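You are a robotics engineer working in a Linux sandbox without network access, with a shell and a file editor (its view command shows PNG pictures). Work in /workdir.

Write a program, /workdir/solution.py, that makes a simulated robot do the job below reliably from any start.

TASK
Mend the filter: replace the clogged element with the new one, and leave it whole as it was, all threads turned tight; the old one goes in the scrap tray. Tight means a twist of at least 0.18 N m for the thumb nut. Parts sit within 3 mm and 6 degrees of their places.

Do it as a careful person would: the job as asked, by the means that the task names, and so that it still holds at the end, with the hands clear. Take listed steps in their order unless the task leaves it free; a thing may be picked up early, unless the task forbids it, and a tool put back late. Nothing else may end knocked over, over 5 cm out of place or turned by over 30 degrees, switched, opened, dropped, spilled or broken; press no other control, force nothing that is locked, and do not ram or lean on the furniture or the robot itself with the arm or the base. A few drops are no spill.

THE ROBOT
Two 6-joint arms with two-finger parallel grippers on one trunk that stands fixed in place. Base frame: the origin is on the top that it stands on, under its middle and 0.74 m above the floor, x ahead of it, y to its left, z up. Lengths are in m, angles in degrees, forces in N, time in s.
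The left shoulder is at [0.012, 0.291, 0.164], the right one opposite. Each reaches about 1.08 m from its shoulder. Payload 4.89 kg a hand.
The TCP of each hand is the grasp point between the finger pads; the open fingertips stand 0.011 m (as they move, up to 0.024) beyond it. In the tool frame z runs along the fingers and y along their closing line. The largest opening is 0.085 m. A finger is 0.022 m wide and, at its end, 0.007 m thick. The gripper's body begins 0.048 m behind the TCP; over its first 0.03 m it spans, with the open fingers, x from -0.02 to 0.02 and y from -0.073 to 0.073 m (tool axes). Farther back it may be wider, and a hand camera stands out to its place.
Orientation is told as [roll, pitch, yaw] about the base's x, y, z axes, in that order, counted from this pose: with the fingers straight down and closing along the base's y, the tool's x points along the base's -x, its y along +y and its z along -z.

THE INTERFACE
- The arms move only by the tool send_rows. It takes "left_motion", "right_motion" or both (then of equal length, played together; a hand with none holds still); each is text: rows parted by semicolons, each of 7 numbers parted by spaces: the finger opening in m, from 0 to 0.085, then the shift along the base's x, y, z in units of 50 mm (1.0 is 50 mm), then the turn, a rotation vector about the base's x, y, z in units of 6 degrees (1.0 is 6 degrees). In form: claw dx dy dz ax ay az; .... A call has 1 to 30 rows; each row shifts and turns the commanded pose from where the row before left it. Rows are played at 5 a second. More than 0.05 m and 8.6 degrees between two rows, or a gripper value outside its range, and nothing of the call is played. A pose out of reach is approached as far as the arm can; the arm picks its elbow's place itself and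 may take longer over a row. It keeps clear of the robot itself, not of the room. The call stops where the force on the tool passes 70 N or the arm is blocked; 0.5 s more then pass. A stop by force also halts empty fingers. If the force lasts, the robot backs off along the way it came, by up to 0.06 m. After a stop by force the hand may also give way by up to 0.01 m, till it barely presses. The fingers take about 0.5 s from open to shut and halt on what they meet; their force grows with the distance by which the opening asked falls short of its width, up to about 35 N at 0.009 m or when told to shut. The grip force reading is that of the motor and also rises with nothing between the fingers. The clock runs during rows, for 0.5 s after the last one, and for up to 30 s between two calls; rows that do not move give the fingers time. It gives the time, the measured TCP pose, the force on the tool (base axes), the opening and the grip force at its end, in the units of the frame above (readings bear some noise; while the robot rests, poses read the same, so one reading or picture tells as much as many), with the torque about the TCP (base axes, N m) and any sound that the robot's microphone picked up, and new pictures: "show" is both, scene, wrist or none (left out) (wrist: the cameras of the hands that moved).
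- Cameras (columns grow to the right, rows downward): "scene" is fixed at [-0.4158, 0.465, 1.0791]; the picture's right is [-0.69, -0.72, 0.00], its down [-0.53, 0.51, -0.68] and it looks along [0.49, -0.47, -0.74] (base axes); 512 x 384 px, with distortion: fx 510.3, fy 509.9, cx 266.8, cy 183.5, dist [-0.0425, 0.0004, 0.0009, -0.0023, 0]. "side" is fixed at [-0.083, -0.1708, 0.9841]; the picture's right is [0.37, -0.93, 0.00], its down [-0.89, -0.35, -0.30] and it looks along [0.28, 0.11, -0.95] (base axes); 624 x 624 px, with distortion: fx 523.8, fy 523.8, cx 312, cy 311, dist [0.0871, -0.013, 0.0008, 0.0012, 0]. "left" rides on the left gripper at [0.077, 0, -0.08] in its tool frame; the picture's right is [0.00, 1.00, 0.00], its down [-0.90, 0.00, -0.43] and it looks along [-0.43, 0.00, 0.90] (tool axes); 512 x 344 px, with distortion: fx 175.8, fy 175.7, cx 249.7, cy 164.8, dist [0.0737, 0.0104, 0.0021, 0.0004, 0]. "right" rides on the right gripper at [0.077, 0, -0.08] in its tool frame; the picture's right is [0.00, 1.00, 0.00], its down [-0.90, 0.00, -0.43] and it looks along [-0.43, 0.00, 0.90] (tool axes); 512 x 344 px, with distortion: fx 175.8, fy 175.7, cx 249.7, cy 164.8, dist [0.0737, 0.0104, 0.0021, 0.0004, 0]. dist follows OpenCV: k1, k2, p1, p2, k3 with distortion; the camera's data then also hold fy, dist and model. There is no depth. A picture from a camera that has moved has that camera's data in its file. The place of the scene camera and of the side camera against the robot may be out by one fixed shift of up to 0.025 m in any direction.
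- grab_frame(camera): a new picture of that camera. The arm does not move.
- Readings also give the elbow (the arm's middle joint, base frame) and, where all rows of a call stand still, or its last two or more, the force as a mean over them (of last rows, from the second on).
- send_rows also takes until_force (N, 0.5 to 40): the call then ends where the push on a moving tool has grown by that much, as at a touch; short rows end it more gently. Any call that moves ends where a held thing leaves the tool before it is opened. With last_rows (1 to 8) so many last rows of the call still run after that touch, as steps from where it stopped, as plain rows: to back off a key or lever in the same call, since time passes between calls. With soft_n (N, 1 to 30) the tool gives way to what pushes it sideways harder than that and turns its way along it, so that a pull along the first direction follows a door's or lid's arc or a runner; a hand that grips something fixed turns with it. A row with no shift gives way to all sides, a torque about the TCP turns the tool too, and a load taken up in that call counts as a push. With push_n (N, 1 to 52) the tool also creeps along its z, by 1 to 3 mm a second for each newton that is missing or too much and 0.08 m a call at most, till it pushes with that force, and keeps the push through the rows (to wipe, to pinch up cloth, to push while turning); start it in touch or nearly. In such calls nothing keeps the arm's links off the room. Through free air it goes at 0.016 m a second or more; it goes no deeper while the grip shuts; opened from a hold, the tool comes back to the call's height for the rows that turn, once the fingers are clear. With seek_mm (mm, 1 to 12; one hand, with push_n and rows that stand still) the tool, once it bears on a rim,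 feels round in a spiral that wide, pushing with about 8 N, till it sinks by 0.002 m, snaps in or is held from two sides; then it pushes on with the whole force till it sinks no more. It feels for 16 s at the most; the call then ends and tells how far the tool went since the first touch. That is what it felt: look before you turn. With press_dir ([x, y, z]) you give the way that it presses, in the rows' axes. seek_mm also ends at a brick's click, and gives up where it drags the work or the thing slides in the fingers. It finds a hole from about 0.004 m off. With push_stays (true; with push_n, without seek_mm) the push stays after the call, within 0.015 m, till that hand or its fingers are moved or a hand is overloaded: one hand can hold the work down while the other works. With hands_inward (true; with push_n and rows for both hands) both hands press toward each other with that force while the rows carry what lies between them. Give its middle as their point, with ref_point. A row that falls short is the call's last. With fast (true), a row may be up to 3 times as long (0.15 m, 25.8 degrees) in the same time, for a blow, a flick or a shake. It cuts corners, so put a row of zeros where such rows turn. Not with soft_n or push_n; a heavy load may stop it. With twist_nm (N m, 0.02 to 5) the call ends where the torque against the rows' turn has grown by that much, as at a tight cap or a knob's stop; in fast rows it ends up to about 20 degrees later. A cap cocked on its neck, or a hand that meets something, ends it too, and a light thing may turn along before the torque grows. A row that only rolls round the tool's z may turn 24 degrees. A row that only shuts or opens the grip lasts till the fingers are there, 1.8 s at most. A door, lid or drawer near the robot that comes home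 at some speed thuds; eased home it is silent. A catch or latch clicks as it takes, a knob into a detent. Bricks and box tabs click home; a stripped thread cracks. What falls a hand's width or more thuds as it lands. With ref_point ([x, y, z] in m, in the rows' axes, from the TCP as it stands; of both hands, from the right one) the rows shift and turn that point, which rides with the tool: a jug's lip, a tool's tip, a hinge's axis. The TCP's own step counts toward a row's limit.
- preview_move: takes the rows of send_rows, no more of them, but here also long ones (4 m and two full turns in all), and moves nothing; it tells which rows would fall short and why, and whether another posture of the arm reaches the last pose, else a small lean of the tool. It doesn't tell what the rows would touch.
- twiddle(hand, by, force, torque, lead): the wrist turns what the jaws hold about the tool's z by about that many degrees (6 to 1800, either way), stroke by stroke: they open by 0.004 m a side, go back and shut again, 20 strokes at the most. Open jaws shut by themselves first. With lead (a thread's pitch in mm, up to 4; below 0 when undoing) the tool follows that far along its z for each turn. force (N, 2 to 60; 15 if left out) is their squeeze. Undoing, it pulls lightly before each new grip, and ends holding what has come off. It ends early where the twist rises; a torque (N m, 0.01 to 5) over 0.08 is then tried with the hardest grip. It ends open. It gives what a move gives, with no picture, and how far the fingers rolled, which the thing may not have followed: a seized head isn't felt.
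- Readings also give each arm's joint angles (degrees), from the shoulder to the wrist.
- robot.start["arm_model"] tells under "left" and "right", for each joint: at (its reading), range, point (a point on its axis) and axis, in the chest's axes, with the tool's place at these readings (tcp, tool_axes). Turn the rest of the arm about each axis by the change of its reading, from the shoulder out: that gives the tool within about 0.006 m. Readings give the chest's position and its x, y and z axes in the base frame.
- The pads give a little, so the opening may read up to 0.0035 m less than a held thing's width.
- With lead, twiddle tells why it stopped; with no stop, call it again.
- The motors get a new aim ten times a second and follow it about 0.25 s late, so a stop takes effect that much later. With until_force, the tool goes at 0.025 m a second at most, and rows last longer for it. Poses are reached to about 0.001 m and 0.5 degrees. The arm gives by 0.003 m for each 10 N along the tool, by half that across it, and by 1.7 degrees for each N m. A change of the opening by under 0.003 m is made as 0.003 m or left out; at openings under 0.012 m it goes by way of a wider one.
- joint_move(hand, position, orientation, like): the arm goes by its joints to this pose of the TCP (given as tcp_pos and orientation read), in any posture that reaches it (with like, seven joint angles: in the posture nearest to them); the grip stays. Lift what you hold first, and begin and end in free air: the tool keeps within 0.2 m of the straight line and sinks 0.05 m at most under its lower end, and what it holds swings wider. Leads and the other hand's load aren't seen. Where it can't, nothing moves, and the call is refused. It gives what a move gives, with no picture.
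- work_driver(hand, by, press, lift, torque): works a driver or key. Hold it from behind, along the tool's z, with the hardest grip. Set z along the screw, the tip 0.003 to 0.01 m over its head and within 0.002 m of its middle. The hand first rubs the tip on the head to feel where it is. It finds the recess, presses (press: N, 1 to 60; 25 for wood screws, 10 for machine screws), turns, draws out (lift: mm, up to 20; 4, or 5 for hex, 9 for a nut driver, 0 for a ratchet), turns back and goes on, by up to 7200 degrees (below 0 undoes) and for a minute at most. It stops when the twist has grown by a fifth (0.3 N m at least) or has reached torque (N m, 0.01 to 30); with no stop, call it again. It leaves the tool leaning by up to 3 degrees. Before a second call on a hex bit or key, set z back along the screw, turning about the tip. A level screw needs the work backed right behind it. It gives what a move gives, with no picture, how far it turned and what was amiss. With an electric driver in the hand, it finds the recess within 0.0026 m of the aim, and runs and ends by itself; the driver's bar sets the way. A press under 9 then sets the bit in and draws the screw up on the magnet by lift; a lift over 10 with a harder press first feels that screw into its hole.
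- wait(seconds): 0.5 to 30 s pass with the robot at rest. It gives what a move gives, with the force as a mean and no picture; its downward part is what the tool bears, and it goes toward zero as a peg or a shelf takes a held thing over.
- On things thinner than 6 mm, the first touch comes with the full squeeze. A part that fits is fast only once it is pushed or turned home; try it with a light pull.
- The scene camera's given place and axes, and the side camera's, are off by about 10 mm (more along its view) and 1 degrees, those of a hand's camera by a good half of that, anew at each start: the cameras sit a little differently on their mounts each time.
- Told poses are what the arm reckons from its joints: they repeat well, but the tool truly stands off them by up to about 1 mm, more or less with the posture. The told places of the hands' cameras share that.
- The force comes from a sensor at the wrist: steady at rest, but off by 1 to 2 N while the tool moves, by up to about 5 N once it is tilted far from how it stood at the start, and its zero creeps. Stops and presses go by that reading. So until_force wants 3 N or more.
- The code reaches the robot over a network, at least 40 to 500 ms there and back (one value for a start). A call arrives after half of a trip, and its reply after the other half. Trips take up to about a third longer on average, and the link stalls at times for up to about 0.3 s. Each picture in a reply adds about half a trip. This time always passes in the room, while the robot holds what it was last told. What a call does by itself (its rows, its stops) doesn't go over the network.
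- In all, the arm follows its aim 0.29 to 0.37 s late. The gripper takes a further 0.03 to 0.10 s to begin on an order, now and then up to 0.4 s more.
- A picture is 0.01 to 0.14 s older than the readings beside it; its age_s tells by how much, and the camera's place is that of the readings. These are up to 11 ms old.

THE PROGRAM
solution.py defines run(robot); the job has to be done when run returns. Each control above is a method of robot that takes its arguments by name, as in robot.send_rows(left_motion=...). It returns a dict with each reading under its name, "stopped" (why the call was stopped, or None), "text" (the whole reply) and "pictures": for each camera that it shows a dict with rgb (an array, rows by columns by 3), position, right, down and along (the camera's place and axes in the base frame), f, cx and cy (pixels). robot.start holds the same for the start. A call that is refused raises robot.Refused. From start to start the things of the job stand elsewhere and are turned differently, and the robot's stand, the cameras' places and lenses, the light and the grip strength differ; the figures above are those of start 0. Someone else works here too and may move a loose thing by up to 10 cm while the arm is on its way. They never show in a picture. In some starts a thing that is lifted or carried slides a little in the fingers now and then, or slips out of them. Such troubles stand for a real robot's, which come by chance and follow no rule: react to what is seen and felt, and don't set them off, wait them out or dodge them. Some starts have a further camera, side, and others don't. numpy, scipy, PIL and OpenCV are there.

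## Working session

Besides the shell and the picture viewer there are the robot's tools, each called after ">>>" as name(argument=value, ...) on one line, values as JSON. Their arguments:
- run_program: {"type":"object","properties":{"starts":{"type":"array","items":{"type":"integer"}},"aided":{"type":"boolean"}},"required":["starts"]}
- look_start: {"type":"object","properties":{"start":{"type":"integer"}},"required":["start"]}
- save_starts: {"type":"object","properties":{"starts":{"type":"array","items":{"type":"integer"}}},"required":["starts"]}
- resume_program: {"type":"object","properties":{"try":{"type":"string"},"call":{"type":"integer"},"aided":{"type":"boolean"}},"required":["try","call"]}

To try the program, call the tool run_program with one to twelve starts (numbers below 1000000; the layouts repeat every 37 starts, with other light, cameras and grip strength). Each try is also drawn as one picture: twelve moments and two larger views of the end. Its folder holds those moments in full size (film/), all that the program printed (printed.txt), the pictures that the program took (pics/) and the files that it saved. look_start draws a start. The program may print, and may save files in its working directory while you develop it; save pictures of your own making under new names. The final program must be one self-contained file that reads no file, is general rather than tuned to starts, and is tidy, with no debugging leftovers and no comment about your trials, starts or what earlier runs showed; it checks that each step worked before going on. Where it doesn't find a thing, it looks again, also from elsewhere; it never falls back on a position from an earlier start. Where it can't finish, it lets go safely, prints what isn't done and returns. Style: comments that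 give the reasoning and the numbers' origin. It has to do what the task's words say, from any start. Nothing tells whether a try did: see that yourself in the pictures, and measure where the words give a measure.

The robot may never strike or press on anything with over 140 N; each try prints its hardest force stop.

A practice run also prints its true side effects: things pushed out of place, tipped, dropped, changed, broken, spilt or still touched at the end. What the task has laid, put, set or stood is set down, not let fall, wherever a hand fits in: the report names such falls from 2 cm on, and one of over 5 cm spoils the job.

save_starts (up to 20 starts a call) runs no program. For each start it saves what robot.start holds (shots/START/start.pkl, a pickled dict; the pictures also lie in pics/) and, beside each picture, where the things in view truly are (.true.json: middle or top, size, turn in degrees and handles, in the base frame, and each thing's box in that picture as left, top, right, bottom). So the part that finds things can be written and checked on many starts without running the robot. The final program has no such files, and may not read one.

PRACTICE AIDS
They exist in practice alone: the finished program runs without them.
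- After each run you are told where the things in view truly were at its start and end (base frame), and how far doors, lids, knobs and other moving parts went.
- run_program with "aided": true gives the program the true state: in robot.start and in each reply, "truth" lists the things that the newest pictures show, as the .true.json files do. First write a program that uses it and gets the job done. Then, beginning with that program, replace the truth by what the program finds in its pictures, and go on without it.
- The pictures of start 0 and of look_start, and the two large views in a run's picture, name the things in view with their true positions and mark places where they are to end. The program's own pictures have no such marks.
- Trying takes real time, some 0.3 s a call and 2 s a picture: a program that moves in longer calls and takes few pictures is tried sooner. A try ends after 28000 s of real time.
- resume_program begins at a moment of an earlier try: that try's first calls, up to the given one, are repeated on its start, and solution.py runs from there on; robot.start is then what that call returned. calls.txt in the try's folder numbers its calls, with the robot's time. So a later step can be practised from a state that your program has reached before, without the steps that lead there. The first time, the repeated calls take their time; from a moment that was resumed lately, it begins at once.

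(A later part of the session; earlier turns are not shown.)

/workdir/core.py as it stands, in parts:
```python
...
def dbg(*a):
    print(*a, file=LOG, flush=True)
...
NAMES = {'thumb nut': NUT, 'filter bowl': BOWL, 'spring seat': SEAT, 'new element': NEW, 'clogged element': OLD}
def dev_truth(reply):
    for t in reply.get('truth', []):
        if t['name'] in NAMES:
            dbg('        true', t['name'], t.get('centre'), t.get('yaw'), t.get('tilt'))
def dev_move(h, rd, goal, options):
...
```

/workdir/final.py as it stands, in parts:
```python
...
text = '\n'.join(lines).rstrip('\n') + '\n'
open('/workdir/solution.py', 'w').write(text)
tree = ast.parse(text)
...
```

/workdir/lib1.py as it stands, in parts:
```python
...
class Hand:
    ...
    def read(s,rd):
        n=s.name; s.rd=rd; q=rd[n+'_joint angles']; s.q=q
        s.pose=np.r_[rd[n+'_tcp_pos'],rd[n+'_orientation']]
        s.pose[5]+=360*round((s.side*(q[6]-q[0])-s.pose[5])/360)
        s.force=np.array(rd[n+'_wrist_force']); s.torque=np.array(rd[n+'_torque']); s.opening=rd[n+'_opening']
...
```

>>> run_program(starts=[169,170,171,172,173,174,175,176,177,178,179,180])

```text
start 169: the program ran to its end; ended at 635 s after 322 calls; force stops 0; side effects: none; picture: runs/043_start169/film.png
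truly, at the start (base frame, m): new element middle [0.136, 0.082, 0.024], turned -120.0 degrees; spring seat middle [0.145, -0.01, 0.086], turned -90.0 degrees; filter bowl middle [0.145, -0.01, 0.064], turned -90.0 degrees; thumb nut middle [0.145, -0.01, 0.104], turned -90.0 degrees; clogged element middle [0.145, -0.01, 0.056], turned -90.0 degrees; scrap tray top [0.142, -0.196, 0.004], turned -74.0 degrees; light switch rocker middle [0.534, 0.2, 0.453], turned to 7.0 degrees (shut -7.0, open 7.0); filter leaflet middle [0.364, 0.104, 0.133], turned -99.0 degrees
truly, at the end (base frame, m): new element middle [0.145, -0.01, 0.056], turned 160.0 degrees; spring seat middle [0.145, -0.009, 0.086], turned -89.0 degrees; filter bowl middle [0.145, -0.01, 0.064], turned -90.0 degrees; thumb nut middle [0.145, -0.01, 0.104], turned -43.0 degrees; clogged element middle [0.141, -0.189, 0.028], turned -91.0 degrees; scrap tray top [0.142, -0.196, 0.004], turned -74.0 degrees; filter leaflet middle [0.364, 0.104, 0.133], turned -99.0 degrees; light switch rocker middle [0.534, 0.2, 0.453], turned to 7.0 degrees (shut -7.0, open 7.0)
truly, parts that move: light switch rocker turns from -7 (shut) to 7 (open) degrees: 7 at the start, 7 to 7 on the way, 7 at the end
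Done: the filter is whole, its nut is tight and the old element is in the tray.

start 170: the program ran to its end; ended at 637 s after 347 calls; force stops 0; side effects: none; picture: runs/043_start170/film.png
truly, at the start (base frame, m): new element middle [0.021, 0.175, 0.024], turned -7.0 degrees; spring seat middle [0.145, 0.09, 0.086], turned -90.0 degrees; filter bowl middle [0.145, 0.09, 0.064], turned -90.0 degrees; thumb nut middle [0.145, 0.09, 0.104], turned -90.0 degrees; clogged element middle [0.145, 0.09, 0.056], turned -90.0 degrees; scrap tray top [0.138, -0.097, 0.004], turned -83.0 degrees; filter leaflet middle [0.357, -0.034, 0.133], turned -91.0 degrees; scrap tray middle [0.138, -0.097, 0.013], turned -83.0 degrees
truly, at the end (base frame, m): new element middle [0.145, 0.09, 0.056], turned -7.0 degrees; spring seat middle [0.145, 0.09, 0.086], turned -96.0 degrees; filter bowl middle [0.145, 0.091, 0.064], turned -93.0 degrees; thumb nut middle [0.145, 0.09, 0.104], turned -178.0 degrees; clogged element middle [0.137, -0.095, 0.028], turned -90.0 degrees; scrap tray top [0.138, -0.097, 0.004], turned -83.0 degrees; filter leaflet middle [0.357, -0.034, 0.133], turned -91.0 degrees; scrap tray middle [0.138, -0.097, 0.013], turned -83.0 degrees
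Trying again: the thumb nut does not stand where it should.
Done: the filter is whole, its nut is tight and the old element is in the tray.

start 171: the program ran to its end; ended at 785 s after 381 calls; force stops 0; side effects: none; picture: runs/043_start171/film.png
truly, at the start (base frame, m): new element middle [0.011, 0.118, 0.024], turned 178.0 degrees; spring seat middle [0.145, -0.01, 0.086], turned -90.0 degrees; filter bowl middle [0.145, -0.01, 0.064], turned -90.0 degrees; thumb nut middle [0.145, -0.01, 0.104], turned -90.0 degrees; clogged element middle [0.145, -0.01, 0.056], turned -90.0 degrees; scrap tray top [0.102, -0.234, 0.004], turned -58.0 degrees; light switch rocker middle [0.534, 0.2, 0.453], turned to 7.0 degrees (shut -7.0, open 7.0); filter leaflet middle [0.353, 0.033, 0.133], turned -93.0 degrees
truly, at the end (base frame, m): new element middle [0.145, -0.01, 0.056], turned 169.0 degrees; spring seat middle [0.145, -0.01, 0.086], turned 178.0 degrees; filter bowl middle [0.145, -0.011, 0.064], turned -89.0 degrees; thumb nut middle [0.145, -0.01, 0.104], turned -49.0 degrees; clogged element middle [0.107, -0.233, 0.028], turned -91.0 degrees; scrap tray top [0.102, -0.234, 0.004], turned -58.0 degrees; filter leaflet middle [0.353, 0.033, 0.133], turned -93.0 degrees; light switch rocker middle [0.534, 0.2, 0.453], turned to 7.0 degrees (shut -7.0, open 7.0)
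truly, parts that move: light switch rocker turns from -7 (shut) to 7 (open) degrees: 7 at the start, 7 to 7 on the way, 7 at the end
Trying again: the spring seat does not stand where it should.
Done: the filter is whole, its nut is tight and the old element is in the tray.

start 172: the program ran to its end; ended at 556 s after 320 calls; force stops 0; side effects: none; picture: runs/043_start172/film.png
truly, at the start (base frame, m): new element middle [0.16, 0.147, 0.024], turned -160.0 degrees; spring seat middle [0.145, -0.01, 0.086], turned -90.0 degrees; filter bowl middle [0.145, -0.01, 0.064], turned -90.0 degrees; thumb nut middle [0.145, -0.01, 0.104], turned -90.0 degrees; clogged element middle [0.145, -0.01, 0.056], turned -90.0 degrees; scrap tray top [0.184, -0.178, 0.004], turned -103.0 degrees; filter leaflet middle [0.393, 0.031, 0.133], turned -84.0 degrees; scrap tray middle [0.184, -0.178, 0.013], turned -103.0 degrees
truly, at the end (base frame, m): new element middle [0.145, -0.01, 0.056], turned -124.0 degrees; spring seat middle [0.145, -0.01, 0.086], turned -89.0 degrees; filter bowl middle [0.145, -0.01, 0.064], turned -90.0 degrees; thumb nut middle [0.145, -0.01, 0.104], turned -120.0 degrees; clogged element middle [0.186, -0.171, 0.028], turned -91.0 degrees; scrap tray top [0.184, -0.178, 0.004], turned -103.0 degrees; filter leaflet middle [0.393, 0.031, 0.133], turned -84.0 degrees
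Done: the filter is whole, its nut is tight and the old element is in the tray.

start 173: the program ran to its end; ended at 575 s after 320 calls; force stops 0; side effects: none; picture: runs/043_start173/film.png
truly, at the start (base frame, m): new element middle [0.058, 0.081, 0.024], turned 175.0 degrees; spring seat middle [0.145, 0.09, 0.086], turned -90.0 degrees; filter bowl middle [0.145, 0.09, 0.064], turned -90.0 degrees; thumb nut middle [0.145, 0.09, 0.104], turned -90.0 degrees; clogged element middle [0.145, 0.09, 0.056], turned -90.0 degrees; scrap tray top [0.078, -0.165, 0.004], turned -89.0 degrees; light switch rocker middle [0.534, 0.3, 0.453], turned to 7.0 degrees (shut -7.0, open 7.0); filter leaflet middle [0.386, 0.027, 0.133], turned -79.0 degrees; grease tin middle [0.255, -0.535, 0.012], turned -90.0 degrees; bolt carton middle [0.17, -0.53, 0.012], turned -95.0 degrees; scrap tray middle [0.078, -0.165, 0.013], turned -89.0 degrees
truly, at the end (base frame, m): new element middle [0.145, 0.09, 0.056], turned 155.0 degrees; spring seat middle [0.145, 0.089, 0.086], turned -89.0 degrees; filter bowl middle [0.146, 0.09, 0.064], turned -90.0 degrees; thumb nut middle [0.145, 0.09, 0.104], turned -55.0 degrees; clogged element middle [0.081, -0.163, 0.028], turned -91.0 degrees; scrap tray top [0.078, -0.165, 0.004], turned -89.0 degrees; filter leaflet middle [0.386, 0.027, 0.133], turned -79.0 degrees; light switch rocker middle [0.534, 0.3, 0.453], turned to 7.0 degrees (shut -7.0, open 7.0)
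truly, parts that move: light switch rocker turns from -7 (shut) to 7 (open) degrees: 7 at the start, 7 to 7 on the way, 7 at the end
Done: the filter is whole, its nut is tight and the old element is in the tray.

start 174: the program ran to its end; ended at 723 s after 471 calls; force stops 0; side effects: none; picture: runs/043_start174/film.png
truly, at the start (base frame, m): new element middle [0.016, 0.118, 0.024], turned -178.0 degrees; spring seat middle [0.095, 0.04, 0.086], turned -90.0 degrees; filter bowl middle [0.095, 0.04, 0.064], turned -90.0 degrees; thumb nut middle [0.095, 0.04, 0.104], turned -90.0 degrees; clogged element middle [0.095, 0.04, 0.056], turned -90.0 degrees; scrap tray top [0.102, -0.23, 0.004], turned -65.0 degrees; filter leaflet middle [0.32, -0.014, 0.133], turned -81.0 degrees; scrap tray middle [0.102, -0.23, 0.013], turned -65.0 degrees
truly, at the end (base frame, m): new element middle [0.095, 0.04, 0.056], turned 113.0 degrees; spring seat middle [0.095, 0.039, 0.086], turned -91.0 degrees; filter bowl middle [0.095, 0.039, 0.064], turned -90.0 degrees; thumb nut middle [0.095, 0.04, 0.104], turned -142.0 degrees; clogged element middle [0.114, -0.227, 0.028], turned -92.0 degrees; scrap tray top [0.102, -0.23, 0.004], turned -65.0 degrees; filter leaflet middle [0.32, -0.014, 0.133], turned -81.0 degrees
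truly, parts that move: brown box lid flap turns from 90 (shut) to 0 (open) degrees: 0 at the start, 0 to 0 on the way, 0 at the end
Trying again: the spring seat does not go home.
Done: the filter is whole, its nut is tight and the old element is in the tray.

start 175: the program ran to its end; ended at 576 s after 327 calls; force stops 0; side effects: none; picture: runs/043_start175/film.png
truly, at the start (base frame, m): new element middle [0.15, 0.191, 0.024], turned -137.0 degrees; spring seat middle [0.145, 0.09, 0.086], turned -90.0 degrees; filter bowl middle [0.145, 0.09, 0.064], turned -90.0 degrees; thumb nut middle [0.145, 0.09, 0.104], turned -90.0 degrees; clogged element middle [0.145, 0.09, 0.056], turned -90.0 degrees; scrap tray top [0.149, -0.169, 0.004], turned -98.0 degrees; filter leaflet middle [0.377, -0.003, 0.133], turned -85.0 degrees; light switch rocker middle [0.534, 0.3, 0.453], turned to 7.0 degrees (shut -7.0, open 7.0)
truly, at the end (base frame, m): new element middle [0.145, 0.09, 0.056], turned -108.0 degrees; spring seat middle [0.144, 0.09, 0.086], turned -91.0 degrees; filter bowl middle [0.146, 0.09, 0.064], turned -90.0 degrees; thumb nut middle [0.145, 0.09, 0.104], turned -66.0 degrees; clogged element middle [0.153, -0.171, 0.028], turned -87.0 degrees; scrap tray top [0.149, -0.169, 0.004], turned -98.0 degrees; filter leaflet middle [0.377, -0.003, 0.133], turned -85.0 degrees; scrap tray middle [0.149, -0.169, 0.013], turned -98.0 degrees
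truly, parts that move: light switch rocker turns from -7 (shut) to 7 (open) degrees: 7 at the start, 7 to 7 on the way, 7 at the end
Done: the filter is whole, its nut is tight and the old element is in the tray.

start 176: the program ran to its end; ended at 621 s after 367 calls; force stops 0; side effects: none; picture: runs/043_start176/film.png
truly, at the start (base frame, m): new element middle [0.249, 0.073, 0.024], turned 7.0 degrees; spring seat middle [0.145, -0.01, 0.086], turned -90.0 degrees; filter bowl middle [0.145, -0.01, 0.064], turned -90.0 degrees; thumb nut middle [0.145, -0.01, 0.104], turned -90.0 degrees; clogged element middle [0.145, -0.01, 0.056], turned -90.0 degrees; scrap tray top [0.185, -0.207, 0.004], turned -80.0 degrees; filter leaflet middle [0.409, -0.075, 0.133], turned -93.0 degrees; scrap tray middle [0.185, -0.207, 0.013], turned -80.0 degrees
truly, at the end (base frame, m): new element middle [0.145, -0.01, 0.056], turned 7.0 degrees; spring seat middle [0.145, -0.011, 0.086], turned -116.0 degrees; filter bowl middle [0.145, -0.01, 0.064], turned -90.0 degrees; thumb nut middle [0.145, -0.01, 0.104], turned -49.0 degrees; clogged element middle [0.183, -0.203, 0.028], turned -91.0 degrees; scrap tray top [0.185, -0.208, 0.004], turned -80.0 degrees; filter leaflet middle [0.409, -0.075, 0.133], turned -93.0 degrees
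Trying again: the spring seat has left the fingers.
Trying again: the bowl does not stand where it should.
Done: the filter is whole, its nut is tight and the old element is in the tray.

start 177: the program ran to its end; ended at 814 s after 385 calls; force stops 0; side effects: none; picture: runs/043_start177/film.png
truly, at the start (base frame, m): new element middle [0.152, 0.138, 0.024], turned 90.0 degrees; spring seat middle [0.145, -0.01, 0.086], turned -90.0 degrees; filter bowl middle [0.145, -0.01, 0.064], turned -90.0 degrees; thumb nut middle [0.145, -0.01, 0.104], turned -90.0 degrees; clogged element middle [0.145, -0.01, 0.056], turned -90.0 degrees; scrap tray top [0.088, -0.214, 0.004], turned -111.0 degrees; light switch rocker middle [0.533, 0.2, 0.453], turned to 7.0 degrees (shut -7.0, open 7.0); filter leaflet middle [0.35, -0.026, 0.133], turned -86.0 degrees
truly, at the end (base frame, m): new element middle [0.145, -0.009, 0.056], turned 95.0 degrees; spring seat middle [0.145, -0.01, 0.086], turned -115.0 degrees; filter bowl middle [0.145, -0.011, 0.064], turned -85.0 degrees; thumb nut middle [0.145, -0.01, 0.104], turned -50.0 degrees; clogged element middle [0.094, -0.206, 0.028], turned -91.0 degrees; scrap tray top [0.088, -0.214, 0.004], turned -111.0 degrees; light switch rocker middle [0.533, 0.2, 0.453], turned to 7.0 degrees (shut -7.0, open 7.0); filter leaflet middle [0.35, -0.026, 0.133], turned -86.0 degrees
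truly, parts that move: light switch rocker turns from -7 (shut) to 7 (open) degrees: 7 at the start, 7 to 7 on the way, 7 at the end
Trying again: the new element does not stand where it should.
Trying again: the bowl does not go home.
Done: the filter is whole, its nut is tight and the old element is in the tray.

start 178: the program ran to its end; ended at 579 s after 324 calls; force stops 0; side effects: none; picture: runs/043_start178/film.png
truly, at the start (base frame, m): new element middle [0.133, 0.141, 0.024], turned 177.0 degrees; spring seat middle [0.145, -0.01, 0.086], turned -90.0 degrees; filter bowl middle [0.145, -0.01, 0.064], turned -90.0 degrees; thumb nut middle [0.145, -0.01, 0.104], turned -90.0 degrees; clogged element middle [0.145, -0.01, 0.056], turned -90.0 degrees; scrap tray top [0.097, -0.179, 0.004], turned -114.0 degrees; filter leaflet middle [0.356, -0.098, 0.133], turned -89.0 degrees
truly, at the end (base frame, m): new element middle [0.145, -0.01, 0.056], turned 176.0 degrees; spring seat middle [0.145, -0.011, 0.086], turned -72.0 degrees; filter bowl middle [0.146, -0.01, 0.064], turned -90.0 degrees; thumb nut middle [0.145, -0.01, 0.104], turned -3.0 degrees; clogged element middle [0.1, -0.178, 0.028], turned -91.0 degrees; scrap tray top [0.097, -0.179, 0.004], turned -114.0 degrees; filter leaflet middle [0.356, -0.098, 0.133], turned -89.0 degrees
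Done: the filter is whole, its nut is tight and the old element is in the tray.

start 179: the program ran to its end; ended at 825 s after 399 calls; force stops 0; side effects: none; picture: runs/043_start179/film.png
truly, at the start (base frame, m): new element middle [0.199, 0.259, 0.024], turned 66.0 degrees; spring seat middle [0.145, -0.01, 0.086], turned -90.0 degrees; filter bowl middle [0.145, -0.01, 0.064], turned -90.0 degrees; thumb nut middle [0.145, -0.01, 0.104], turned -90.0 degrees; clogged element middle [0.145, -0.01, 0.056], turned -90.0 degrees; light switch rocker middle [0.534, 0.2, 0.453], turned to 7.0 degrees (shut -7.0, open 7.0); filter leaflet middle [0.363, -0.097, 0.133], turned -84.0 degrees
truly, at the end (base frame, m): new element middle [0.145, -0.01, 0.056], turned 65.0 degrees; spring seat middle [0.146, -0.01, 0.086], turned -88.0 degrees; filter bowl middle [0.145, -0.011, 0.064], turned -89.0 degrees; thumb nut middle [0.145, -0.01, 0.104], turned -15.0 degrees; clogged element middle [0.056, -0.255, 0.028], turned -75.0 degrees; scrap tray top [0.046, -0.265, 0.004], turned -77.0 degrees; light switch rocker middle [0.534, 0.2, 0.453], turned to 7.0 degrees (shut -7.0, open 7.0); filter leaflet middle [0.363, -0.097, 0.133], turned -84.0 degrees
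truly, parts that move: light switch rocker turns from -7 (shut) to 7 (open) degrees: 7 at the start, 7 to 7 on the way, 7 at the end
Trying again: the clogged element has left the fingers.
Trying again: the new element does not go home.
Trying again: the thumb nut has left the fingers.
Done: the filter is whole, its nut is tight and the old element is in the tray.

start 180: the program ran to its end; ended at 605 s after 345 calls; force stops 0; side effects: none; picture: runs/043_start180/film.png
truly, at the start (base frame, m): new element middle [0.035, 0.186, 0.024], turned -79.0 degrees; spring seat middle [0.145, 0.09, 0.086], turned -90.0 degrees; filter bowl middle [0.145, 0.09, 0.064], turned -90.0 degrees; thumb nut middle [0.145, 0.09, 0.104], turned -90.0 degrees; clogged element middle [0.145, 0.09, 0.056], turned -90.0 degrees; scrap tray top [0.148, -0.163, 0.004], turned -93.0 degrees; filter leaflet middle [0.37, -0.006, 0.133], turned -89.0 degrees; light switch rocker middle [0.534, 0.3, 0.453], turned to 7.0 degrees (shut -7.0, open 7.0)
truly, at the end (base frame, m): new element middle [0.145, 0.09, 0.056], turned -95.0 degrees; spring seat middle [0.146, 0.09, 0.086], turned -91.0 degrees; filter bowl middle [0.144, 0.091, 0.064], turned -91.0 degrees; thumb nut middle [0.145, 0.09, 0.104], turned -49.0 degrees; clogged element middle [0.151, -0.156, 0.028], turned -89.0 degrees; scrap tray top [0.148, -0.163, 0.004], turned -93.0 degrees; filter leaflet middle [0.37, -0.006, 0.133], turned -89.0 degrees; scrap tray middle [0.148, -0.163, 0.013], turned -93.0 degrees
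truly, parts that move: light switch rocker turns from -7 (shut) to 7 (open) degrees: 7 at the start, 7 to 7 on the way, 7 at the end
Trying again: the new element does not stand where it should.
Done: the filter is whole, its nut is tight and the old element is in the tray.
```

View /workdir/runs/043_start179/film.png

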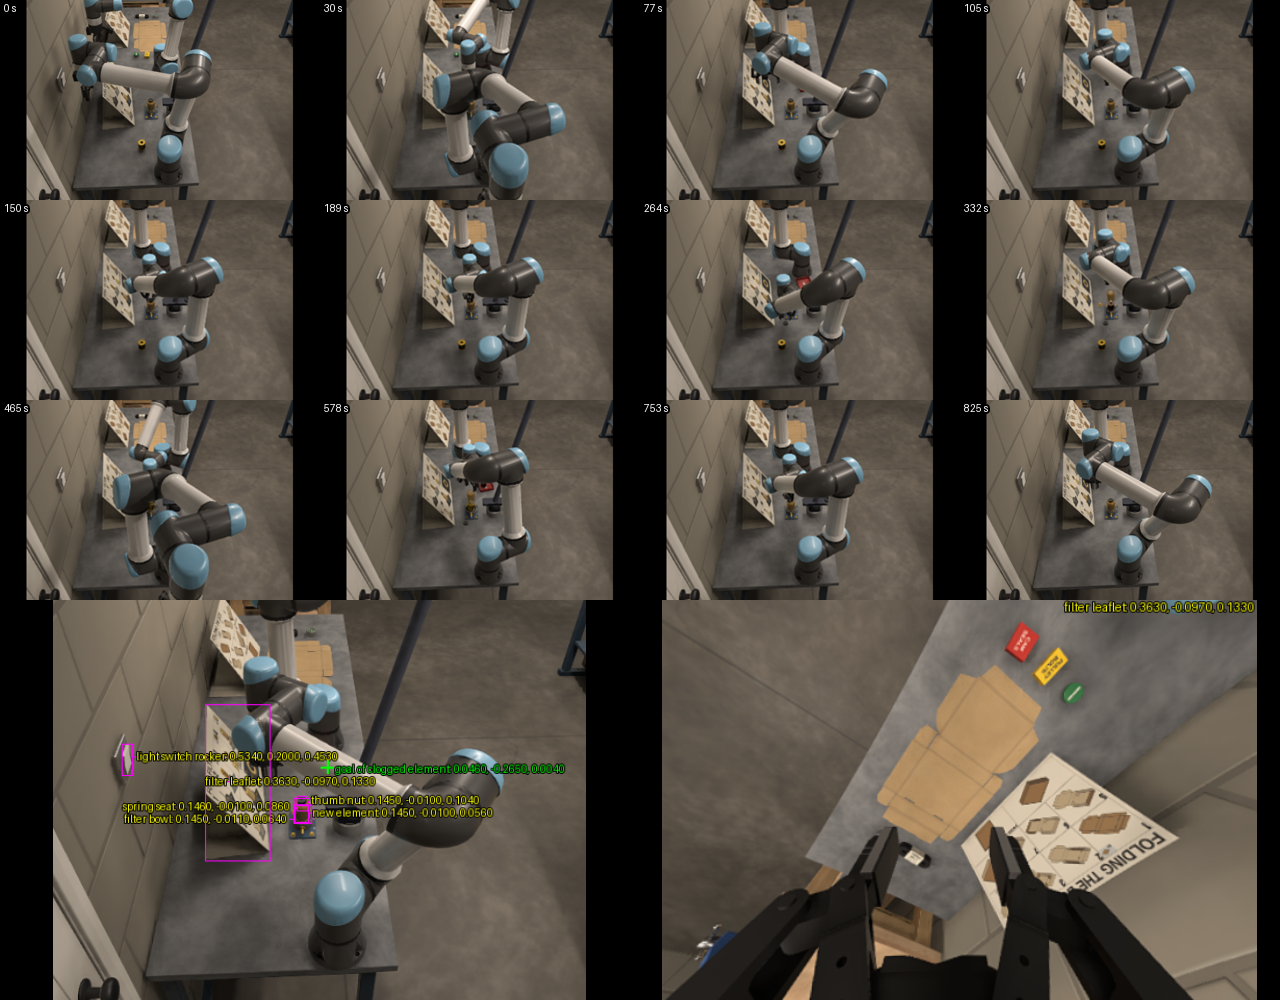

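>>> run_program(starts=[181,182,183,184,185,186,187,188,189,190,191,192])

```text
start 181: the program ran to its end; ended at 611 s after 323 calls; force stops 0; side effects: none; picture: runs/044_start181/film.png
truly, at the start (base frame, m): new element middle [0.004, 0.131, 0.024], turned 88.0 degrees; spring seat middle [0.145, -0.01, 0.086], turned -90.0 degrees; filter bowl middle [0.145, -0.01, 0.064], turned -90.0 degrees; thumb nut middle [0.145, -0.01, 0.104], turned -90.0 degrees; clogged element middle [0.145, -0.01, 0.056], turned -90.0 degrees; scrap tray top [0.204, -0.176, 0.004], turned -94.0 degrees; filter leaflet middle [0.403, 0.052, 0.133], turned -92.0 degrees; scrap tray middle [0.204, -0.176, 0.013], turned -94.0 degrees
truly, at the end (base frame, m): new element middle [0.145, -0.009, 0.056], turned 89.0 degrees; spring seat middle [0.145, -0.01, 0.086], turned -89.0 degrees; filter bowl middle [0.146, -0.01, 0.064], turned -90.0 degrees; thumb nut middle [0.145, -0.01, 0.104], turned -69.0 degrees; clogged element middle [0.207, -0.166, 0.028], turned -90.0 degrees; scrap tray top [0.204, -0.176, 0.004], turned -94.0 degrees; filter leaflet middle [0.403, 0.052, 0.133], turned -92.0 degrees
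Done: the filter is whole, its nut is tight and the old element is in the tray.

start 182: the program ran to its end; ended at 685 s after 344 calls; force stops 0; side effects: none; picture: runs/044_start182/film.png
truly, at the start (base frame, m): new element middle [0.053, 0.087, 0.024], turned 14.0 degrees; spring seat middle [0.145, -0.01, 0.086], turned -90.0 degrees; filter bowl middle [0.145, -0.01, 0.064], turned -90.0 degrees; thumb nut middle [0.145, -0.01, 0.104], turned -90.0 degrees; clogged element middle [0.145, -0.01, 0.056], turned -90.0 degrees; scrap tray top [0.063, -0.157, 0.004], turned -73.0 degrees; filter leaflet middle [0.353, 0.085, 0.133], turned -93.0 degrees
truly, at the end (base frame, m): new element middle [0.145, -0.01, 0.056], turned 14.0 degrees; spring seat middle [0.146, -0.01, 0.086], turned -90.0 degrees; filter bowl middle [0.145, -0.01, 0.064], turned -90.0 degrees; thumb nut middle [0.145, -0.01, 0.104], turned -68.0 degrees; clogged element middle [0.066, -0.157, 0.028], turned -91.0 degrees; scrap tray top [0.063, -0.157, 0.004], turned -73.0 degrees; filter leaflet middle [0.353, 0.085, 0.133], turned -93.0 degrees
Trying again: the new element does not stand where it should.
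Done: the filter is whole, its nut is tight and the old element is in the tray.

start 183: the program ran to its end; ended at 675 s after 360 calls; force stops 0; side effects: none; picture: runs/044_start183/film.png
truly, at the start (base frame, m): new element middle [0.17, 0.144, 0.024], turned -133.0 degrees; spring seat middle [0.145, -0.01, 0.086], turned -90.0 degrees; filter bowl middle [0.145, -0.01, 0.064], turned -90.0 degrees; thumb nut middle [0.145, -0.01, 0.104], turned -90.0 degrees; clogged element middle [0.145, -0.01, 0.056], turned -90.0 degrees; scrap tray top [0.088, -0.19, 0.004], turned -95.0 degrees; filter leaflet middle [0.392, 0.061, 0.133], turned -86.0 degrees
truly, at the end (base frame, m): new element middle [0.145, -0.01, 0.056], turned -135.0 degrees; spring seat middle [0.145, -0.01, 0.086], turned -73.0 degrees; filter bowl middle [0.145, -0.011, 0.064], turned -89.0 degrees; thumb nut middle [0.145, -0.01, 0.104], turned -47.0 degrees; clogged element middle [0.093, -0.19, 0.028], turned -91.0 degrees; scrap tray top [0.088, -0.19, 0.004], turned -95.0 degrees; filter leaflet middle [0.392, 0.061, 0.133], turned -86.0 degrees
Trying again: the bowl has left the fingers.
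Trying again: the new element does not stand where it should.
Done: the filter is whole, its nut is tight and the old element is in the tray.

start 184: the program ran to its end; ended at 667 s after 323 calls; force stops 0; side effects: none; picture: runs/044_start184/film.png
truly, at the start (base frame, m): new element middle [0.015, 0.112, 0.024], turned 41.0 degrees; spring seat middle [0.145, 0.09, 0.086], turned -90.0 degrees; filter bowl middle [0.145, 0.09, 0.064], turned -90.0 degrees; thumb nut middle [0.145, 0.09, 0.104], turned -90.0 degrees; clogged element middle [0.145, 0.09, 0.056], turned -90.0 degrees; scrap tray top [0.058, -0.149, 0.004], turned -104.0 degrees; light switch rocker middle [0.534, 0.3, 0.453], turned to 7.0 degrees (shut -7.0, open 7.0); filter leaflet middle [0.397, 0.148, 0.133], turned -97.0 degrees
truly, at the end (base frame, m): new element middle [0.146, 0.09, 0.056], turned 30.0 degrees; spring seat middle [0.145, 0.09, 0.086], turned -89.0 degrees; filter bowl middle [0.145, 0.09, 0.064], turned -90.0 degrees; thumb nut middle [0.145, 0.09, 0.104], turned 48.0 degrees; clogged element middle [0.045, -0.164, 0.028], turned -91.0 degrees; scrap tray top [0.058, -0.149, 0.004], turned -104.0 degrees; filter leaflet middle [0.397, 0.148, 0.133], turned -97.0 degrees; light switch rocker middle [0.534, 0.3, 0.453], turned to 7.0 degrees (shut -7.0, open 7.0)
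truly, parts that move: light switch rocker turns from -7 (shut) to 7 (open) degrees: 7 at the start, 7 to 7 on the way, 7 at the end
Done: the filter is whole, its nut is tight and the old element is in the tray.

start 185: the program ran to its end; ended at 654 s after 348 calls; force stops 0; side effects: none; picture: runs/044_start185/film.png
truly, at the start (base frame, m): new element middle [0.076, 0.121, 0.024], turned -176.0 degrees; spring seat middle [0.145, -0.01, 0.086], turned -90.0 degrees; filter bowl middle [0.145, -0.01, 0.064], turned -90.0 degrees; thumb nut middle [0.145, -0.01, 0.104], turned -90.0 degrees; clogged element middle [0.145, -0.01, 0.056], turned -90.0 degrees; scrap tray top [0.07, -0.176, 0.004], turned -112.0 degrees; filter leaflet middle [0.389, -0.018, 0.133], turned -84.0 degrees
truly, at the end (base frame, m): new element middle [0.145, -0.01, 0.056], turned -176.0 degrees; spring seat middle [0.145, -0.009, 0.086], turned -88.0 degrees; filter bowl middle [0.145, -0.01, 0.064], turned -90.0 degrees; thumb nut middle [0.145, -0.01, 0.104], turned 116.0 degrees; clogged element middle [0.081, -0.172, 0.028], turned -91.0 degrees; scrap tray top [0.07, -0.176, 0.004], turned -112.0 degrees; filter leaflet middle [0.389, -0.018, 0.133], turned -84.0 degrees
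Trying again: the thumb nut does not stand where it should.
Done: the filter is whole, its nut is tight and the old element is in the tray.

start 186: the program ran to its end; ended at 963 s after 525 calls; force stops 0; side effects: none; picture: runs/044_start186/film.png
truly, at the start (base frame, m): new element middle [0.055, 0.171, 0.024], turned -44.0 degrees; spring seat middle [0.095, 0.04, 0.086], turned -90.0 degrees; filter bowl middle [0.095, 0.04, 0.064], turned -88.0 degrees; thumb nut middle [0.095, 0.04, 0.104], turned -88.0 degrees; clogged element middle [0.095, 0.04, 0.056], turned -90.0 degrees; scrap tray top [0.195, -0.222, 0.004], turned -92.0 degrees; light switch rocker middle [0.484, 0.25, 0.453], turned to 7.0 degrees (shut -7.0, open 7.0); scrap tray middle [0.195, -0.222, 0.013], turned -92.0 degrees; filter leaflet middle [0.228, 0.126, 0.136], turned -83.0 degrees; grease tin middle [0.205, -0.585, 0.012], turned -90.0 degrees
truly, at the end (base frame, m): new element middle [0.095, 0.04, 0.056], turned -43.0 degrees; spring seat middle [0.095, 0.04, 0.086], turned -83.0 degrees; filter bowl middle [0.095, 0.04, 0.064], turned -87.0 degrees; thumb nut middle [0.095, 0.04, 0.104], turned -45.0 degrees; clogged element middle [0.202, -0.217, 0.028], turned -171.0 degrees; scrap tray top [0.195, -0.222, 0.004], turned -92.0 degrees; light switch rocker middle [0.484, 0.25, 0.453], turned to 7.0 degrees (shut -7.0, open 7.0); scrap tray middle [0.195, -0.222, 0.013], turned -92.0 degrees; filter leaflet middle [0.232, 0.129, 0.136], turned -85.0 degrees
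truly, parts that move: light switch rocker turns from -7 (shut) to 7 (open) degrees: 7 at the start, 7 to 7 on the way, 7 at the end; brown box lid flap turns from 90 (shut) to 0 (open) degrees: 0 at the start, 0 to 0 on the way, 0 at the end
Trying again: the thumb nut does not stand where it should.
Done: the filter is whole, its nut is tight and the old element is in the tray.

start 187: the program ran to its end; ended at 912 s after 416 calls; force stops 0; side effects: none; picture: runs/044_start187/film.png
truly, at the start (base frame, m): new element middle [0.046, 0.08, 0.024], turned -176.0 degrees; spring seat middle [0.145, -0.01, 0.086], turned -90.0 degrees; filter bowl middle [0.145, -0.01, 0.064], turned -90.0 degrees; thumb nut middle [0.145, -0.01, 0.104], turned -90.0 degrees; clogged element middle [0.145, -0.01, 0.056], turned -90.0 degrees; scrap tray top [0.074, -0.191, 0.004], turned -117.0 degrees; light switch rocker middle [0.534, 0.2, 0.453], turned to 7.0 degrees (shut -7.0, open 7.0); filter leaflet middle [0.353, -0.075, 0.133], turned -89.0 degrees
truly, at the end (base frame, m): new element middle [0.146, -0.01, 0.056], turned -168.0 degrees; spring seat middle [0.145, -0.01, 0.086], turned -89.0 degrees; filter bowl middle [0.144, -0.01, 0.064], turned -84.0 degrees; thumb nut middle [0.145, -0.01, 0.104], turned -52.0 degrees; clogged element middle [0.075, -0.188, 0.028], turned -91.0 degrees; scrap tray top [0.074, -0.191, 0.004], turned -117.0 degrees; light switch rocker middle [0.534, 0.2, 0.453], turned to 7.0 degrees (shut -7.0, open 7.0); filter leaflet middle [0.353, -0.075, 0.133], turned -89.0 degrees
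truly, parts that move: light switch rocker turns from -7 (shut) to 7 (open) degrees: 7 at the start, 7 to 7 on the way, 7 at the end
Trying again: the new element does not stand where it should.
Trying again: the bowl does not go home.
Trying again: the bowl does not go home.
Trying again: the bowl does not go home.
Done: the filter is whole, its nut is tight and the old element is in the tray.

start 188: the program ran to its end; ended at 699 s after 465 calls; force stops 0; side effects: none; picture: runs/044_start188/film.png
truly, at the start (base frame, m): new element middle [0.063, 0.189, 0.024], turned 6.0 degrees; spring seat middle [0.095, 0.04, 0.086], turned -90.0 degrees; filter bowl middle [0.095, 0.04, 0.064], turned -90.0 degrees; thumb nut middle [0.095, 0.04, 0.104], turned -90.0 degrees; clogged element middle [0.095, 0.04, 0.056], turned -90.0 degrees; scrap tray top [0.024, -0.23, 0.004], turned -52.0 degrees; light switch rocker middle [0.484, 0.25, 0.453], turned to 7.0 degrees (shut -7.0, open 7.0); filter leaflet middle [0.338, 0.096, 0.133], turned -96.0 degrees; grease tin middle [0.205, -0.585, 0.012], turned -90.0 degrees
truly, at the end (base frame, m): new element middle [0.095, 0.04, 0.056], turned 75.0 degrees; spring seat middle [0.095, 0.04, 0.086], turned -81.0 degrees; filter bowl middle [0.095, 0.04, 0.064], turned -90.0 degrees; thumb nut middle [0.095, 0.04, 0.104], turned -148.0 degrees; clogged element middle [0.026, -0.228, 0.028], turned -94.0 degrees; scrap tray top [0.024, -0.23, 0.004], turned -52.0 degrees; light switch rocker middle [0.484, 0.25, 0.453], turned to 7.0 degrees (shut -7.0, open 7.0); filter leaflet middle [0.338, 0.096, 0.133], turned -96.0 degrees
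truly, parts that move: light switch rocker turns from -7 (shut) to 7 (open) degrees: 7 at the start, 7 to 7 on the way, 7 at the end; brown box lid flap turns from 90 (shut) to 0 (open) degrees: 0 at the start, 0 to 0 on the way, 0 at the end
Done: the filter is whole, its nut is tight and the old element is in the tray.

start 189: the program ran to its end; ended at 539 s after 317 calls; force stops 0; side effects: none; picture: runs/044_start189/film.png
truly, at the start (base frame, m): new element middle [0.139, 0.092, 0.024], turned 84.0 degrees; spring seat middle [0.145, -0.01, 0.086], turned -90.0 degrees; filter bowl middle [0.145, -0.01, 0.064], turned -90.0 degrees; thumb nut middle [0.145, -0.01, 0.104], turned -90.0 degrees; clogged element middle [0.145, -0.01, 0.056], turned -90.0 degrees; scrap tray top [0.063, -0.189, 0.004], turned -105.0 degrees; filter leaflet middle [0.398, -0.123, 0.133], turned -96.0 degrees
truly, at the end (base frame, m): new element middle [0.145, -0.01, 0.056], turned 43.0 degrees; spring seat middle [0.146, -0.01, 0.086], turned -89.0 degrees; filter bowl middle [0.145, -0.01, 0.064], turned -90.0 degrees; thumb nut middle [0.145, -0.01, 0.104], turned -53.0 degrees; clogged element middle [0.064, -0.188, 0.028], turned -91.0 degrees; scrap tray top [0.063, -0.189, 0.004], turned -105.0 degrees; light switch rocker middle [0.533, 0.2, 0.453], turned to 7.0 degrees (shut -7.0, open 7.0); filter leaflet middle [0.398, -0.123, 0.133], turned -96.0 degrees
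truly, parts that move: light switch rocker turns from -7 (shut) to 7 (open) degrees: 7 at the start, 7 to 7 on the way, 7 at the end
Done: the filter is whole, its nut is tight and the old element is in the tray.

start 190: the program ran to its end; ended at 575 s after 318 calls; force stops 0; side effects: none; picture: runs/044_start190/film.png
truly, at the start (base frame, m): new element middle [0.066, 0.075, 0.024], turned 98.0 degrees; filter bowl middle [0.145, -0.01, 0.064], turned -90.0 degrees; thumb nut middle [0.145, -0.01, 0.104], turned -90.0 degrees; clogged element middle [0.145, -0.01, 0.056], turned -90.0 degrees; scrap tray top [0.141, -0.16, 0.004], turned -74.0 degrees; light switch rocker middle [0.534, 0.2, 0.453], turned to 7.0 degrees (shut -7.0, open 7.0); filter leaflet middle [0.355, -0.014, 0.133], turned -92.0 degrees
truly, at the end (base frame, m): new element middle [0.146, -0.01, 0.056], turned 88.0 degrees; spring seat middle [0.145, -0.011, 0.086], turned -74.0 degrees; filter bowl middle [0.145, -0.011, 0.064], turned -90.0 degrees; thumb nut middle [0.145, -0.01, 0.104], turned -56.0 degrees; clogged element middle [0.144, -0.156, 0.028], turned -91.0 degrees; scrap tray top [0.141, -0.16, 0.004], turned -74.0 degrees; light switch rocker middle [0.534, 0.2, 0.453], turned to 7.0 degrees (shut -7.0, open 7.0); filter leaflet middle [0.355, -0.014, 0.133], turned -92.0 degrees
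truly, parts that move: light switch rocker turns from -7 (shut) to 7 (open) degrees: 7 at the start, 7 to 7 on the way, 7 at the end
Done: the filter is whole, its nut is tight and the old element is in the tray.

start 191: the program ran to its end; ended at 717 s after 437 calls; force stops 0; side effects: none; picture: runs/044_start191/film.png
truly, at the start (base frame, m): new element middle [0.188, -0.173, 0.024], turned -34.0 degrees; spring seat middle [0.105, -0.04, 0.086], turned 90.0 degrees; filter bowl middle [0.105, -0.04, 0.064], turned 90.0 degrees; thumb nut middle [0.105, -0.04, 0.104], turned 90.0 degrees; clogged element middle [0.105, -0.04, 0.056], turned 90.0 degrees; scrap tray top [0.09, 0.153, 0.004], turned 97.0 degrees
truly, at the end (base frame, m): new element middle [0.105, -0.04, 0.056], turned -74.0 degrees; spring seat middle [0.105, -0.041, 0.086], turned 102.0 degrees; filter bowl middle [0.105, -0.04, 0.064], turned 91.0 degrees; thumb nut middle [0.105, -0.04, 0.104], turned 20.0 degrees; clogged element middle [0.094, 0.148, 0.028], turned 141.0 degrees; scrap tray top [0.09, 0.153, 0.004], turned 97.0 degrees; scrap tray middle [0.09, 0.153, 0.013], turned 97.0 degrees
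Done: the filter is whole, its nut is tight and the old element is in the tray.

start 192: the program ran to its end; ended at 606 s after 329 calls; force stops 0; side effects: none; picture: runs/044_start192/film.png
truly, at the start (base frame, m): new element middle [0.107, 0.21, 0.024], turned -171.0 degrees; spring seat middle [0.145, -0.01, 0.086], turned -90.0 degrees; filter bowl middle [0.145, -0.01, 0.064], turned -90.0 degrees; thumb nut middle [0.145, -0.01, 0.104], turned -90.0 degrees; clogged element middle [0.145, -0.01, 0.056], turned -90.0 degrees; scrap tray top [0.27, -0.24, 0.004], turned -51.0 degrees; scrap tray middle [0.27, -0.24, 0.013], turned -51.0 degrees; filter leaflet middle [0.352, 0.087, 0.133], turned -91.0 degrees
truly, at the end (base frame, m): new element middle [0.145, -0.01, 0.056], turned -171.0 degrees; spring seat middle [0.145, -0.01, 0.086], turned -91.0 degrees; filter bowl middle [0.145, -0.01, 0.064], turned -90.0 degrees; thumb nut middle [0.145, -0.01, 0.104], turned -122.0 degrees; clogged element middle [0.274, -0.233, 0.028], turned -89.0 degrees; scrap tray top [0.27, -0.24, 0.004], turned -51.0 degrees; scrap tray middle [0.27, -0.24, 0.013], turned -51.0 degrees; filter leaflet middle [0.352, 0.087, 0.133], turned -91.0 degrees
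Done: the filter is whole, its nut is tight and the old element is in the tray.
```

```bash
cd /workdir; ls runs/044_start187 runs/044_start187/film | head -30; wc runs/044_start187/calls.txt; sed -n '200,204p' runs/044_start187/calls.txt | cut -c1-400; python3 - <<'EOF'
s = open('/workdir/core.py').read()
s = s.replace("""        if t['name'] in NAMES:
""", """        if t['name'] == 'filter leaflet':
            dbg('leaflet', t.get('centre'), t.get('yaw'))
        if t['name'] in NAMES:
""")
open('/workdir/solution.py', 'w').write(s)
EOF
```

```text
runs/044_start187:
calls.txt
film
film.png
pics
printed.txt
solution.py

runs/044_start187/film:
00_0s.png
01_45s.png
02_82s.png
03_125s.png
04_157s.png
05_221s.png
06_276s.png
07_382s.png
08_475s.png
09_667s.png
10_782s.png
11_912s.png
 416 1664 9063 runs/044_start187/calls.txt
200 417.1 s grab_frame
201 420.7 s send_rows
202 421.1 s grab_frame
203 424.5 s send_rows
204 424.9 s grab_frame
```

>>> run_program(starts=[186,187], aided=true)

```text
start 186: the program ran to its end; ended at 832 s after 458 calls; force stops 0; side effects: none; picture: runs/045_start186/film.png
truly, at the start (base frame, m): new element middle [0.055, 0.171, 0.024], turned -44.0 degrees; spring seat middle [0.095, 0.04, 0.086], turned -90.0 degrees; filter bowl middle [0.095, 0.04, 0.064], turned -88.0 degrees; thumb nut middle [0.095, 0.04, 0.104], turned -88.0 degrees; clogged element middle [0.095, 0.04, 0.056], turned -90.0 degrees; scrap tray top [0.195, -0.222, 0.004], turned -92.0 degrees; light switch rocker middle [0.484, 0.25, 0.453], turned to 7.0 degrees (shut -7.0, open 7.0); scrap tray middle [0.195, -0.222, 0.013], turned -92.0 degrees; filter leaflet middle [0.228, 0.126, 0.136], turned -83.0 degrees; grease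 tin middle [0.205, -0.585, 0.012], turned -90.0 degrees
truly, at the end (base frame, m): new element middle [0.095, 0.04, 0.056], turned -43.0 degrees; spring seat middle [0.095, 0.04, 0.086], turned -82.0 degrees; filter bowl middle [0.095, 0.039, 0.064], turned -87.0 degrees; thumb nut middle [0.095, 0.04, 0.104], turned -141.0 degrees; clogged element middle [0.202, -0.216, 0.028], turned -170.0 degrees; scrap tray top [0.195, -0.222, 0.004], turned -92.0 degrees; filter leaflet middle [0.231, 0.129, 0.136], turned -85.0 degrees; light switch rocker middle [0.484, 0.25, 0.453], turned to 7.0 degrees (shut -7.0, open 7.0)
truly, parts that move: light switch rocker turns from -7 (shut) to 7 (open) degrees: 7 at the start, 7 to 7 on the way, 7 at the end; brown box lid flap turns from 90 (shut) to 0 (open) degrees: 0 at the start, 0 to 0 on the way, 0 at the end
Done: the filter is whole, its nut is tight and the old element is in the tray.

start 187: the program ran to its end; ended at 684 s after 322 calls; force stops 0; side effects: none; picture: runs/045_start187/film.png
truly, at the start (base frame, m): new element middle [0.046, 0.08, 0.024], turned -176.0 degrees; spring seat middle [0.145, -0.01, 0.086], turned -90.0 degrees; filter bowl middle [0.145, -0.01, 0.064], turned -90.0 degrees; thumb nut middle [0.145, -0.01, 0.104], turned -90.0 degrees; clogged element middle [0.145, -0.01, 0.056], turned -90.0 degrees; scrap tray top [0.074, -0.191, 0.004], turned -117.0 degrees; light switch rocker middle [0.534, 0.2, 0.453], turned to 7.0 degrees (shut -7.0, open 7.0); filter leaflet middle [0.353, -0.075, 0.133], turned -89.0 degrees
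truly, at the end (base frame, m): new element middle [0.145, -0.01, 0.056], turned 155.0 degrees; spring seat middle [0.145, -0.011, 0.086], turned -88.0 degrees; filter bowl middle [0.144, -0.01, 0.064], turned -87.0 degrees; thumb nut middle [0.145, -0.01, 0.104], turned -55.0 degrees; clogged element middle [0.075, -0.188, 0.028], turned -91.0 degrees; scrap tray top [0.074, -0.191, 0.004], turned -117.0 degrees; light switch rocker middle [0.534, 0.2, 0.453], turned to 7.0 degrees (shut -7.0, open 7.0); filter leaflet middle [0.353, -0.075, 0.133], turned -89.0 degrees
truly, parts that move: light switch rocker turns from -7 (shut) to 7 (open) degrees: 7 at the start, 7 to 7 on the way, 7 at the end
Done: the filter is whole, its nut is tight and the old element is in the tray.
```

```bash
cd /workdir; L=runs/045_start186/log.txt; grep -n "^leaflet" $L | awk -F: '$2!=p{print} {p=$2}' | head; grep "^survey\|^merit\|^calibrated" $L; N=$(grep -n "^leaflet" $L | awk -F: '$2!=p{c++} c==2{print $1; exit} {p=$2}'); grep -v "^        true" <(head -$N $L) | tail -22 | cut -c1-210
```

```text
7:leaflet [0.228, 0.126, 0.136] -83.0
41:leaflet [0.231, 0.129, 0.136] -85.0
survey [0.134 0.112 6.   ] [ 0.101  0.042 10.   ] [  0.202  -0.217 -90.   ] [0.066 0.171 0.   ] [0.32 0.31 0.63 0.87]
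merit left 3 [-10.7, 16.1]
merit right 3 [17.8, -35.1]
calibrated right [94.9, 39.6] [5.5, 2.9, 1.8]
calibrated left [95.4, 40.2] [1.7, 3.0, -2.3]
    l 5.6 [220.0, 140.5, 360.0] [0.1, 0.2, -170.1] err [0.0, 0.5, 0.0] F [0.7, -0.3, 0.2] Tz 0.01 op 0.0852 
leaflet [0.228, 0.126, 0.136] -83.0
    l 8.1 [220.0, 140.0, 359.7] [0.2, 0.2, -89.9] err [0.0, 0.0, -0.3] F [0.7, 0.4, 0.5] Tz -0.02 op 0.0852 
    r 14.2 [218.9, -141.2, 360.3] [0.2, 0.1, 170.0] err [-1.1, -1.2, 0.3] F [0.4, 0.2, 0.3] Tz 0.01 op 0.0852 
leaflet [0.228, 0.126, 0.136] -83.0
    r 16.7 [219.6, -141.1, 360.3] [0.1, 0.1, 90.1] err [-0.4, -1.1, 0.3] F [0.6, 0.2, 0.0] Tz 0.0 op 0.0852 
leaflet [0.228, 0.126, 0.136] -83.0
leaflet [0.228, 0.126, 0.136] -83.0
survey [0.134 0.112 6.   ] [ 0.101  0.042 10.   ] [  0.202  -0.217 -90.   ] [0.066 0.171 0.   ] [0.32 0.31 0.63 0.87]
merit left 3 [-10.7, 16.1]
merit right 3 [17.8, -35.1]
    l 24.8 [359.0, 388.7, 489.3] [0.0, 0.1, -42.1] err [0.6, 0.1, 0.4] F [0.1, -0.8, -0.2] Tz 0.0 op 0.0852 
    r 26.2 [219.7, -141.1, 360.2] [0.1, 0.1, 90.2] err [-0.1, -0.6, 0.1] F [0.2, 0.0, 0.1] Tz 0.0 op 0.0559 
  travel [97.7, 47.7] 0.0 47.7 [[219.8, -140.5, 360.1], [100.9, 42.1, 360.1], [100.9, 42.1, 211.2]]
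    r 29.4 [101.0, 41.4, 211.2] [0.2, -0.2, 70.2] err [0.1, -0.7, 0.0] F [0.1, 0.0, 0.7] Tz 0.01 op 0.0559 
leaflet [0.231, 0.129, 0.136] -85.0
```

```bash
cd /workdir; sed -n 1,32p mock.py; sed -n 56,90p mock.py
```

```text
"""Offline planning test: kinematic robot, truth instead of vision, random moves of loose things."""
import sys, os, json, glob, pickle, time, inspect, io, contextlib
sys.path.insert(0, '/workdir'); os.chdir('/tmp')
import core
from core import *
def truth(layout):
    T = {}
    for f in glob.glob(f'/workdir/shots/{layout}/pics/*.true.json'):
        for t in json.load(open(f))['things']:
            T.setdefault(t['name'], t)
    return T
class World: pass
def simulate(layout, seed, rate):
    rng = np.random.default_rng(seed * 100 + layout)
    T = truth(layout); W = World(); W.notes = []; W.least = 1; W.travels = 0
    class Robot:
        start = pickle.load(open(f'/workdir/shots/{layout}/start.pkl', 'rb'))
        class Refused(Exception): pass
    job = Job(Robot); b = job.bench
    if layout in (6, 17): card = np.array({6: [-0.071, -0.08, 183], 17: [-6.50e-02,-1.18e-01,1.78e+02]}[layout])
    else:
        c = T['filter leaflet']; turn = c['yaw'] + 90
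        card = np.r_[np.array(c['centre'][:2]) - heading(turn) * 0.099, turn]
    t = T.get('scrap tray', dict(centre=[0.102, -0.234], yaw=-58)); tray = np.r_[(t.get('centre') or t.get('top'))[:2], t['yaw']]
    stud = np.array(T['thumb nut']['centre'][:2]); W.true = {NEW: np.array(T['new element']['centre'][:2])}; W.tray = tray
    def recognise():
        b.card, b.tray, b.plate = card, tray.copy(), np.r_[stud, 0.]
        b.lies[NEW] = standing(NEW, W.true[NEW]); job.place_filter(stud); return []
    job.recognise = recognise
    xs = (-0.05, 0.45) if card[0] > 0 else (-0.2, 0.27)
    def bare(views):
        feet = np.minimum(*[np.linalg.norm(GRID - [0.06, y], axis=-1) for y in (0.42, -0.42)])
        n = sum(len(job.look_round(b.stud, NUT.home + rise, count)) for rise, count in ((0.1, 2), (0.04, 3))); return n > 2
    job.calibrate_camera = calib
    job.review = lambda: job.overlook()
    job.nut_is_free = lambda: True
    job.screw_down = lambda: None
    job.feel_top0, job.feel_top = job.feel_top, lambda part: job.feel_top0(part) * 0
    rel = job.release
    def release():
        part = job.hand.load.part; rel(); W.true[part] = b.lies[part][:2].copy()
    job.release = release
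    W.moved = 0
    def shove(xy, radius, ignore):
        for _ in range(50):
            new = xy + rng.uniform(0.05, 0.075) * heading(rng.uniform(0, 360))
            feet = min(np.linalg.norm(new - [0.06, y]) for y in (0.42, -0.42))
            if b.distance(raised(new, 0.005), ignore) > radius + 0.015 and not ('tray' not in ignore and b.in_tray(new)) and feet > 0.09 + radius and xs[0] < new[0] < xs[1]:
                return new
        return xy
    def rims(view, r, top, near, reach):
        part = inspect.stack()[1].frame.f_locals['part']
        if inspect.stack()[2].function == 'fetch' and not W.moved and rng.random() < rate:
            W.moved = 1; W.true[part] = shove(W.true[part], part.radius, [part]); W.notes.append((part.name, mm(W.true[part])))
        return (W.true[part], 1) if np.linalg.norm(W.true[part] - near) < reach else (near, 0)
    core.find_rims = rims
    core.find_near = lambda views, part, xy, bench: (standing(part, W.true[part]), float(np.linalg.norm(W.true[part] - xy) < 0.03))
    core.find_part = lambda view, part, bench, no=(): (standing(part, W.true[part] + rng.normal(0, 0.003, 2)), 1)
    core.dev_examine = lambda *a: None
    def follow(view):
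        if job.hand.load and not W.moved and rng.random() < rate / 2:
            W.moved = 1; b.tray[:2] = shove(b.tray[:2], 0.06, ['tray']); W.notes.append(('tray', mm(b.tray[:2]))); return True
        return False
    job.follow_tray = follow
    uses = [0]; use = job.use
    def counted(hand):
        uses[0] += hand is not job.hand; use(hand)
```

```bash
cd /workdir; python3 - <<'EOF'
from PIL import Image
import glob
fs = sorted(glob.glob('runs/045_start186/film/*.png'))
print(fs[:3], Image.open(fs[1]).size)
Image.open(fs[1]).save('v/a.png')
EOF
```

```text
['runs/045_start186/film/00_0s.png', 'runs/045_start186/film/01_35s.png', 'runs/045_start186/film/02_85s.png'] (640, 400)
```

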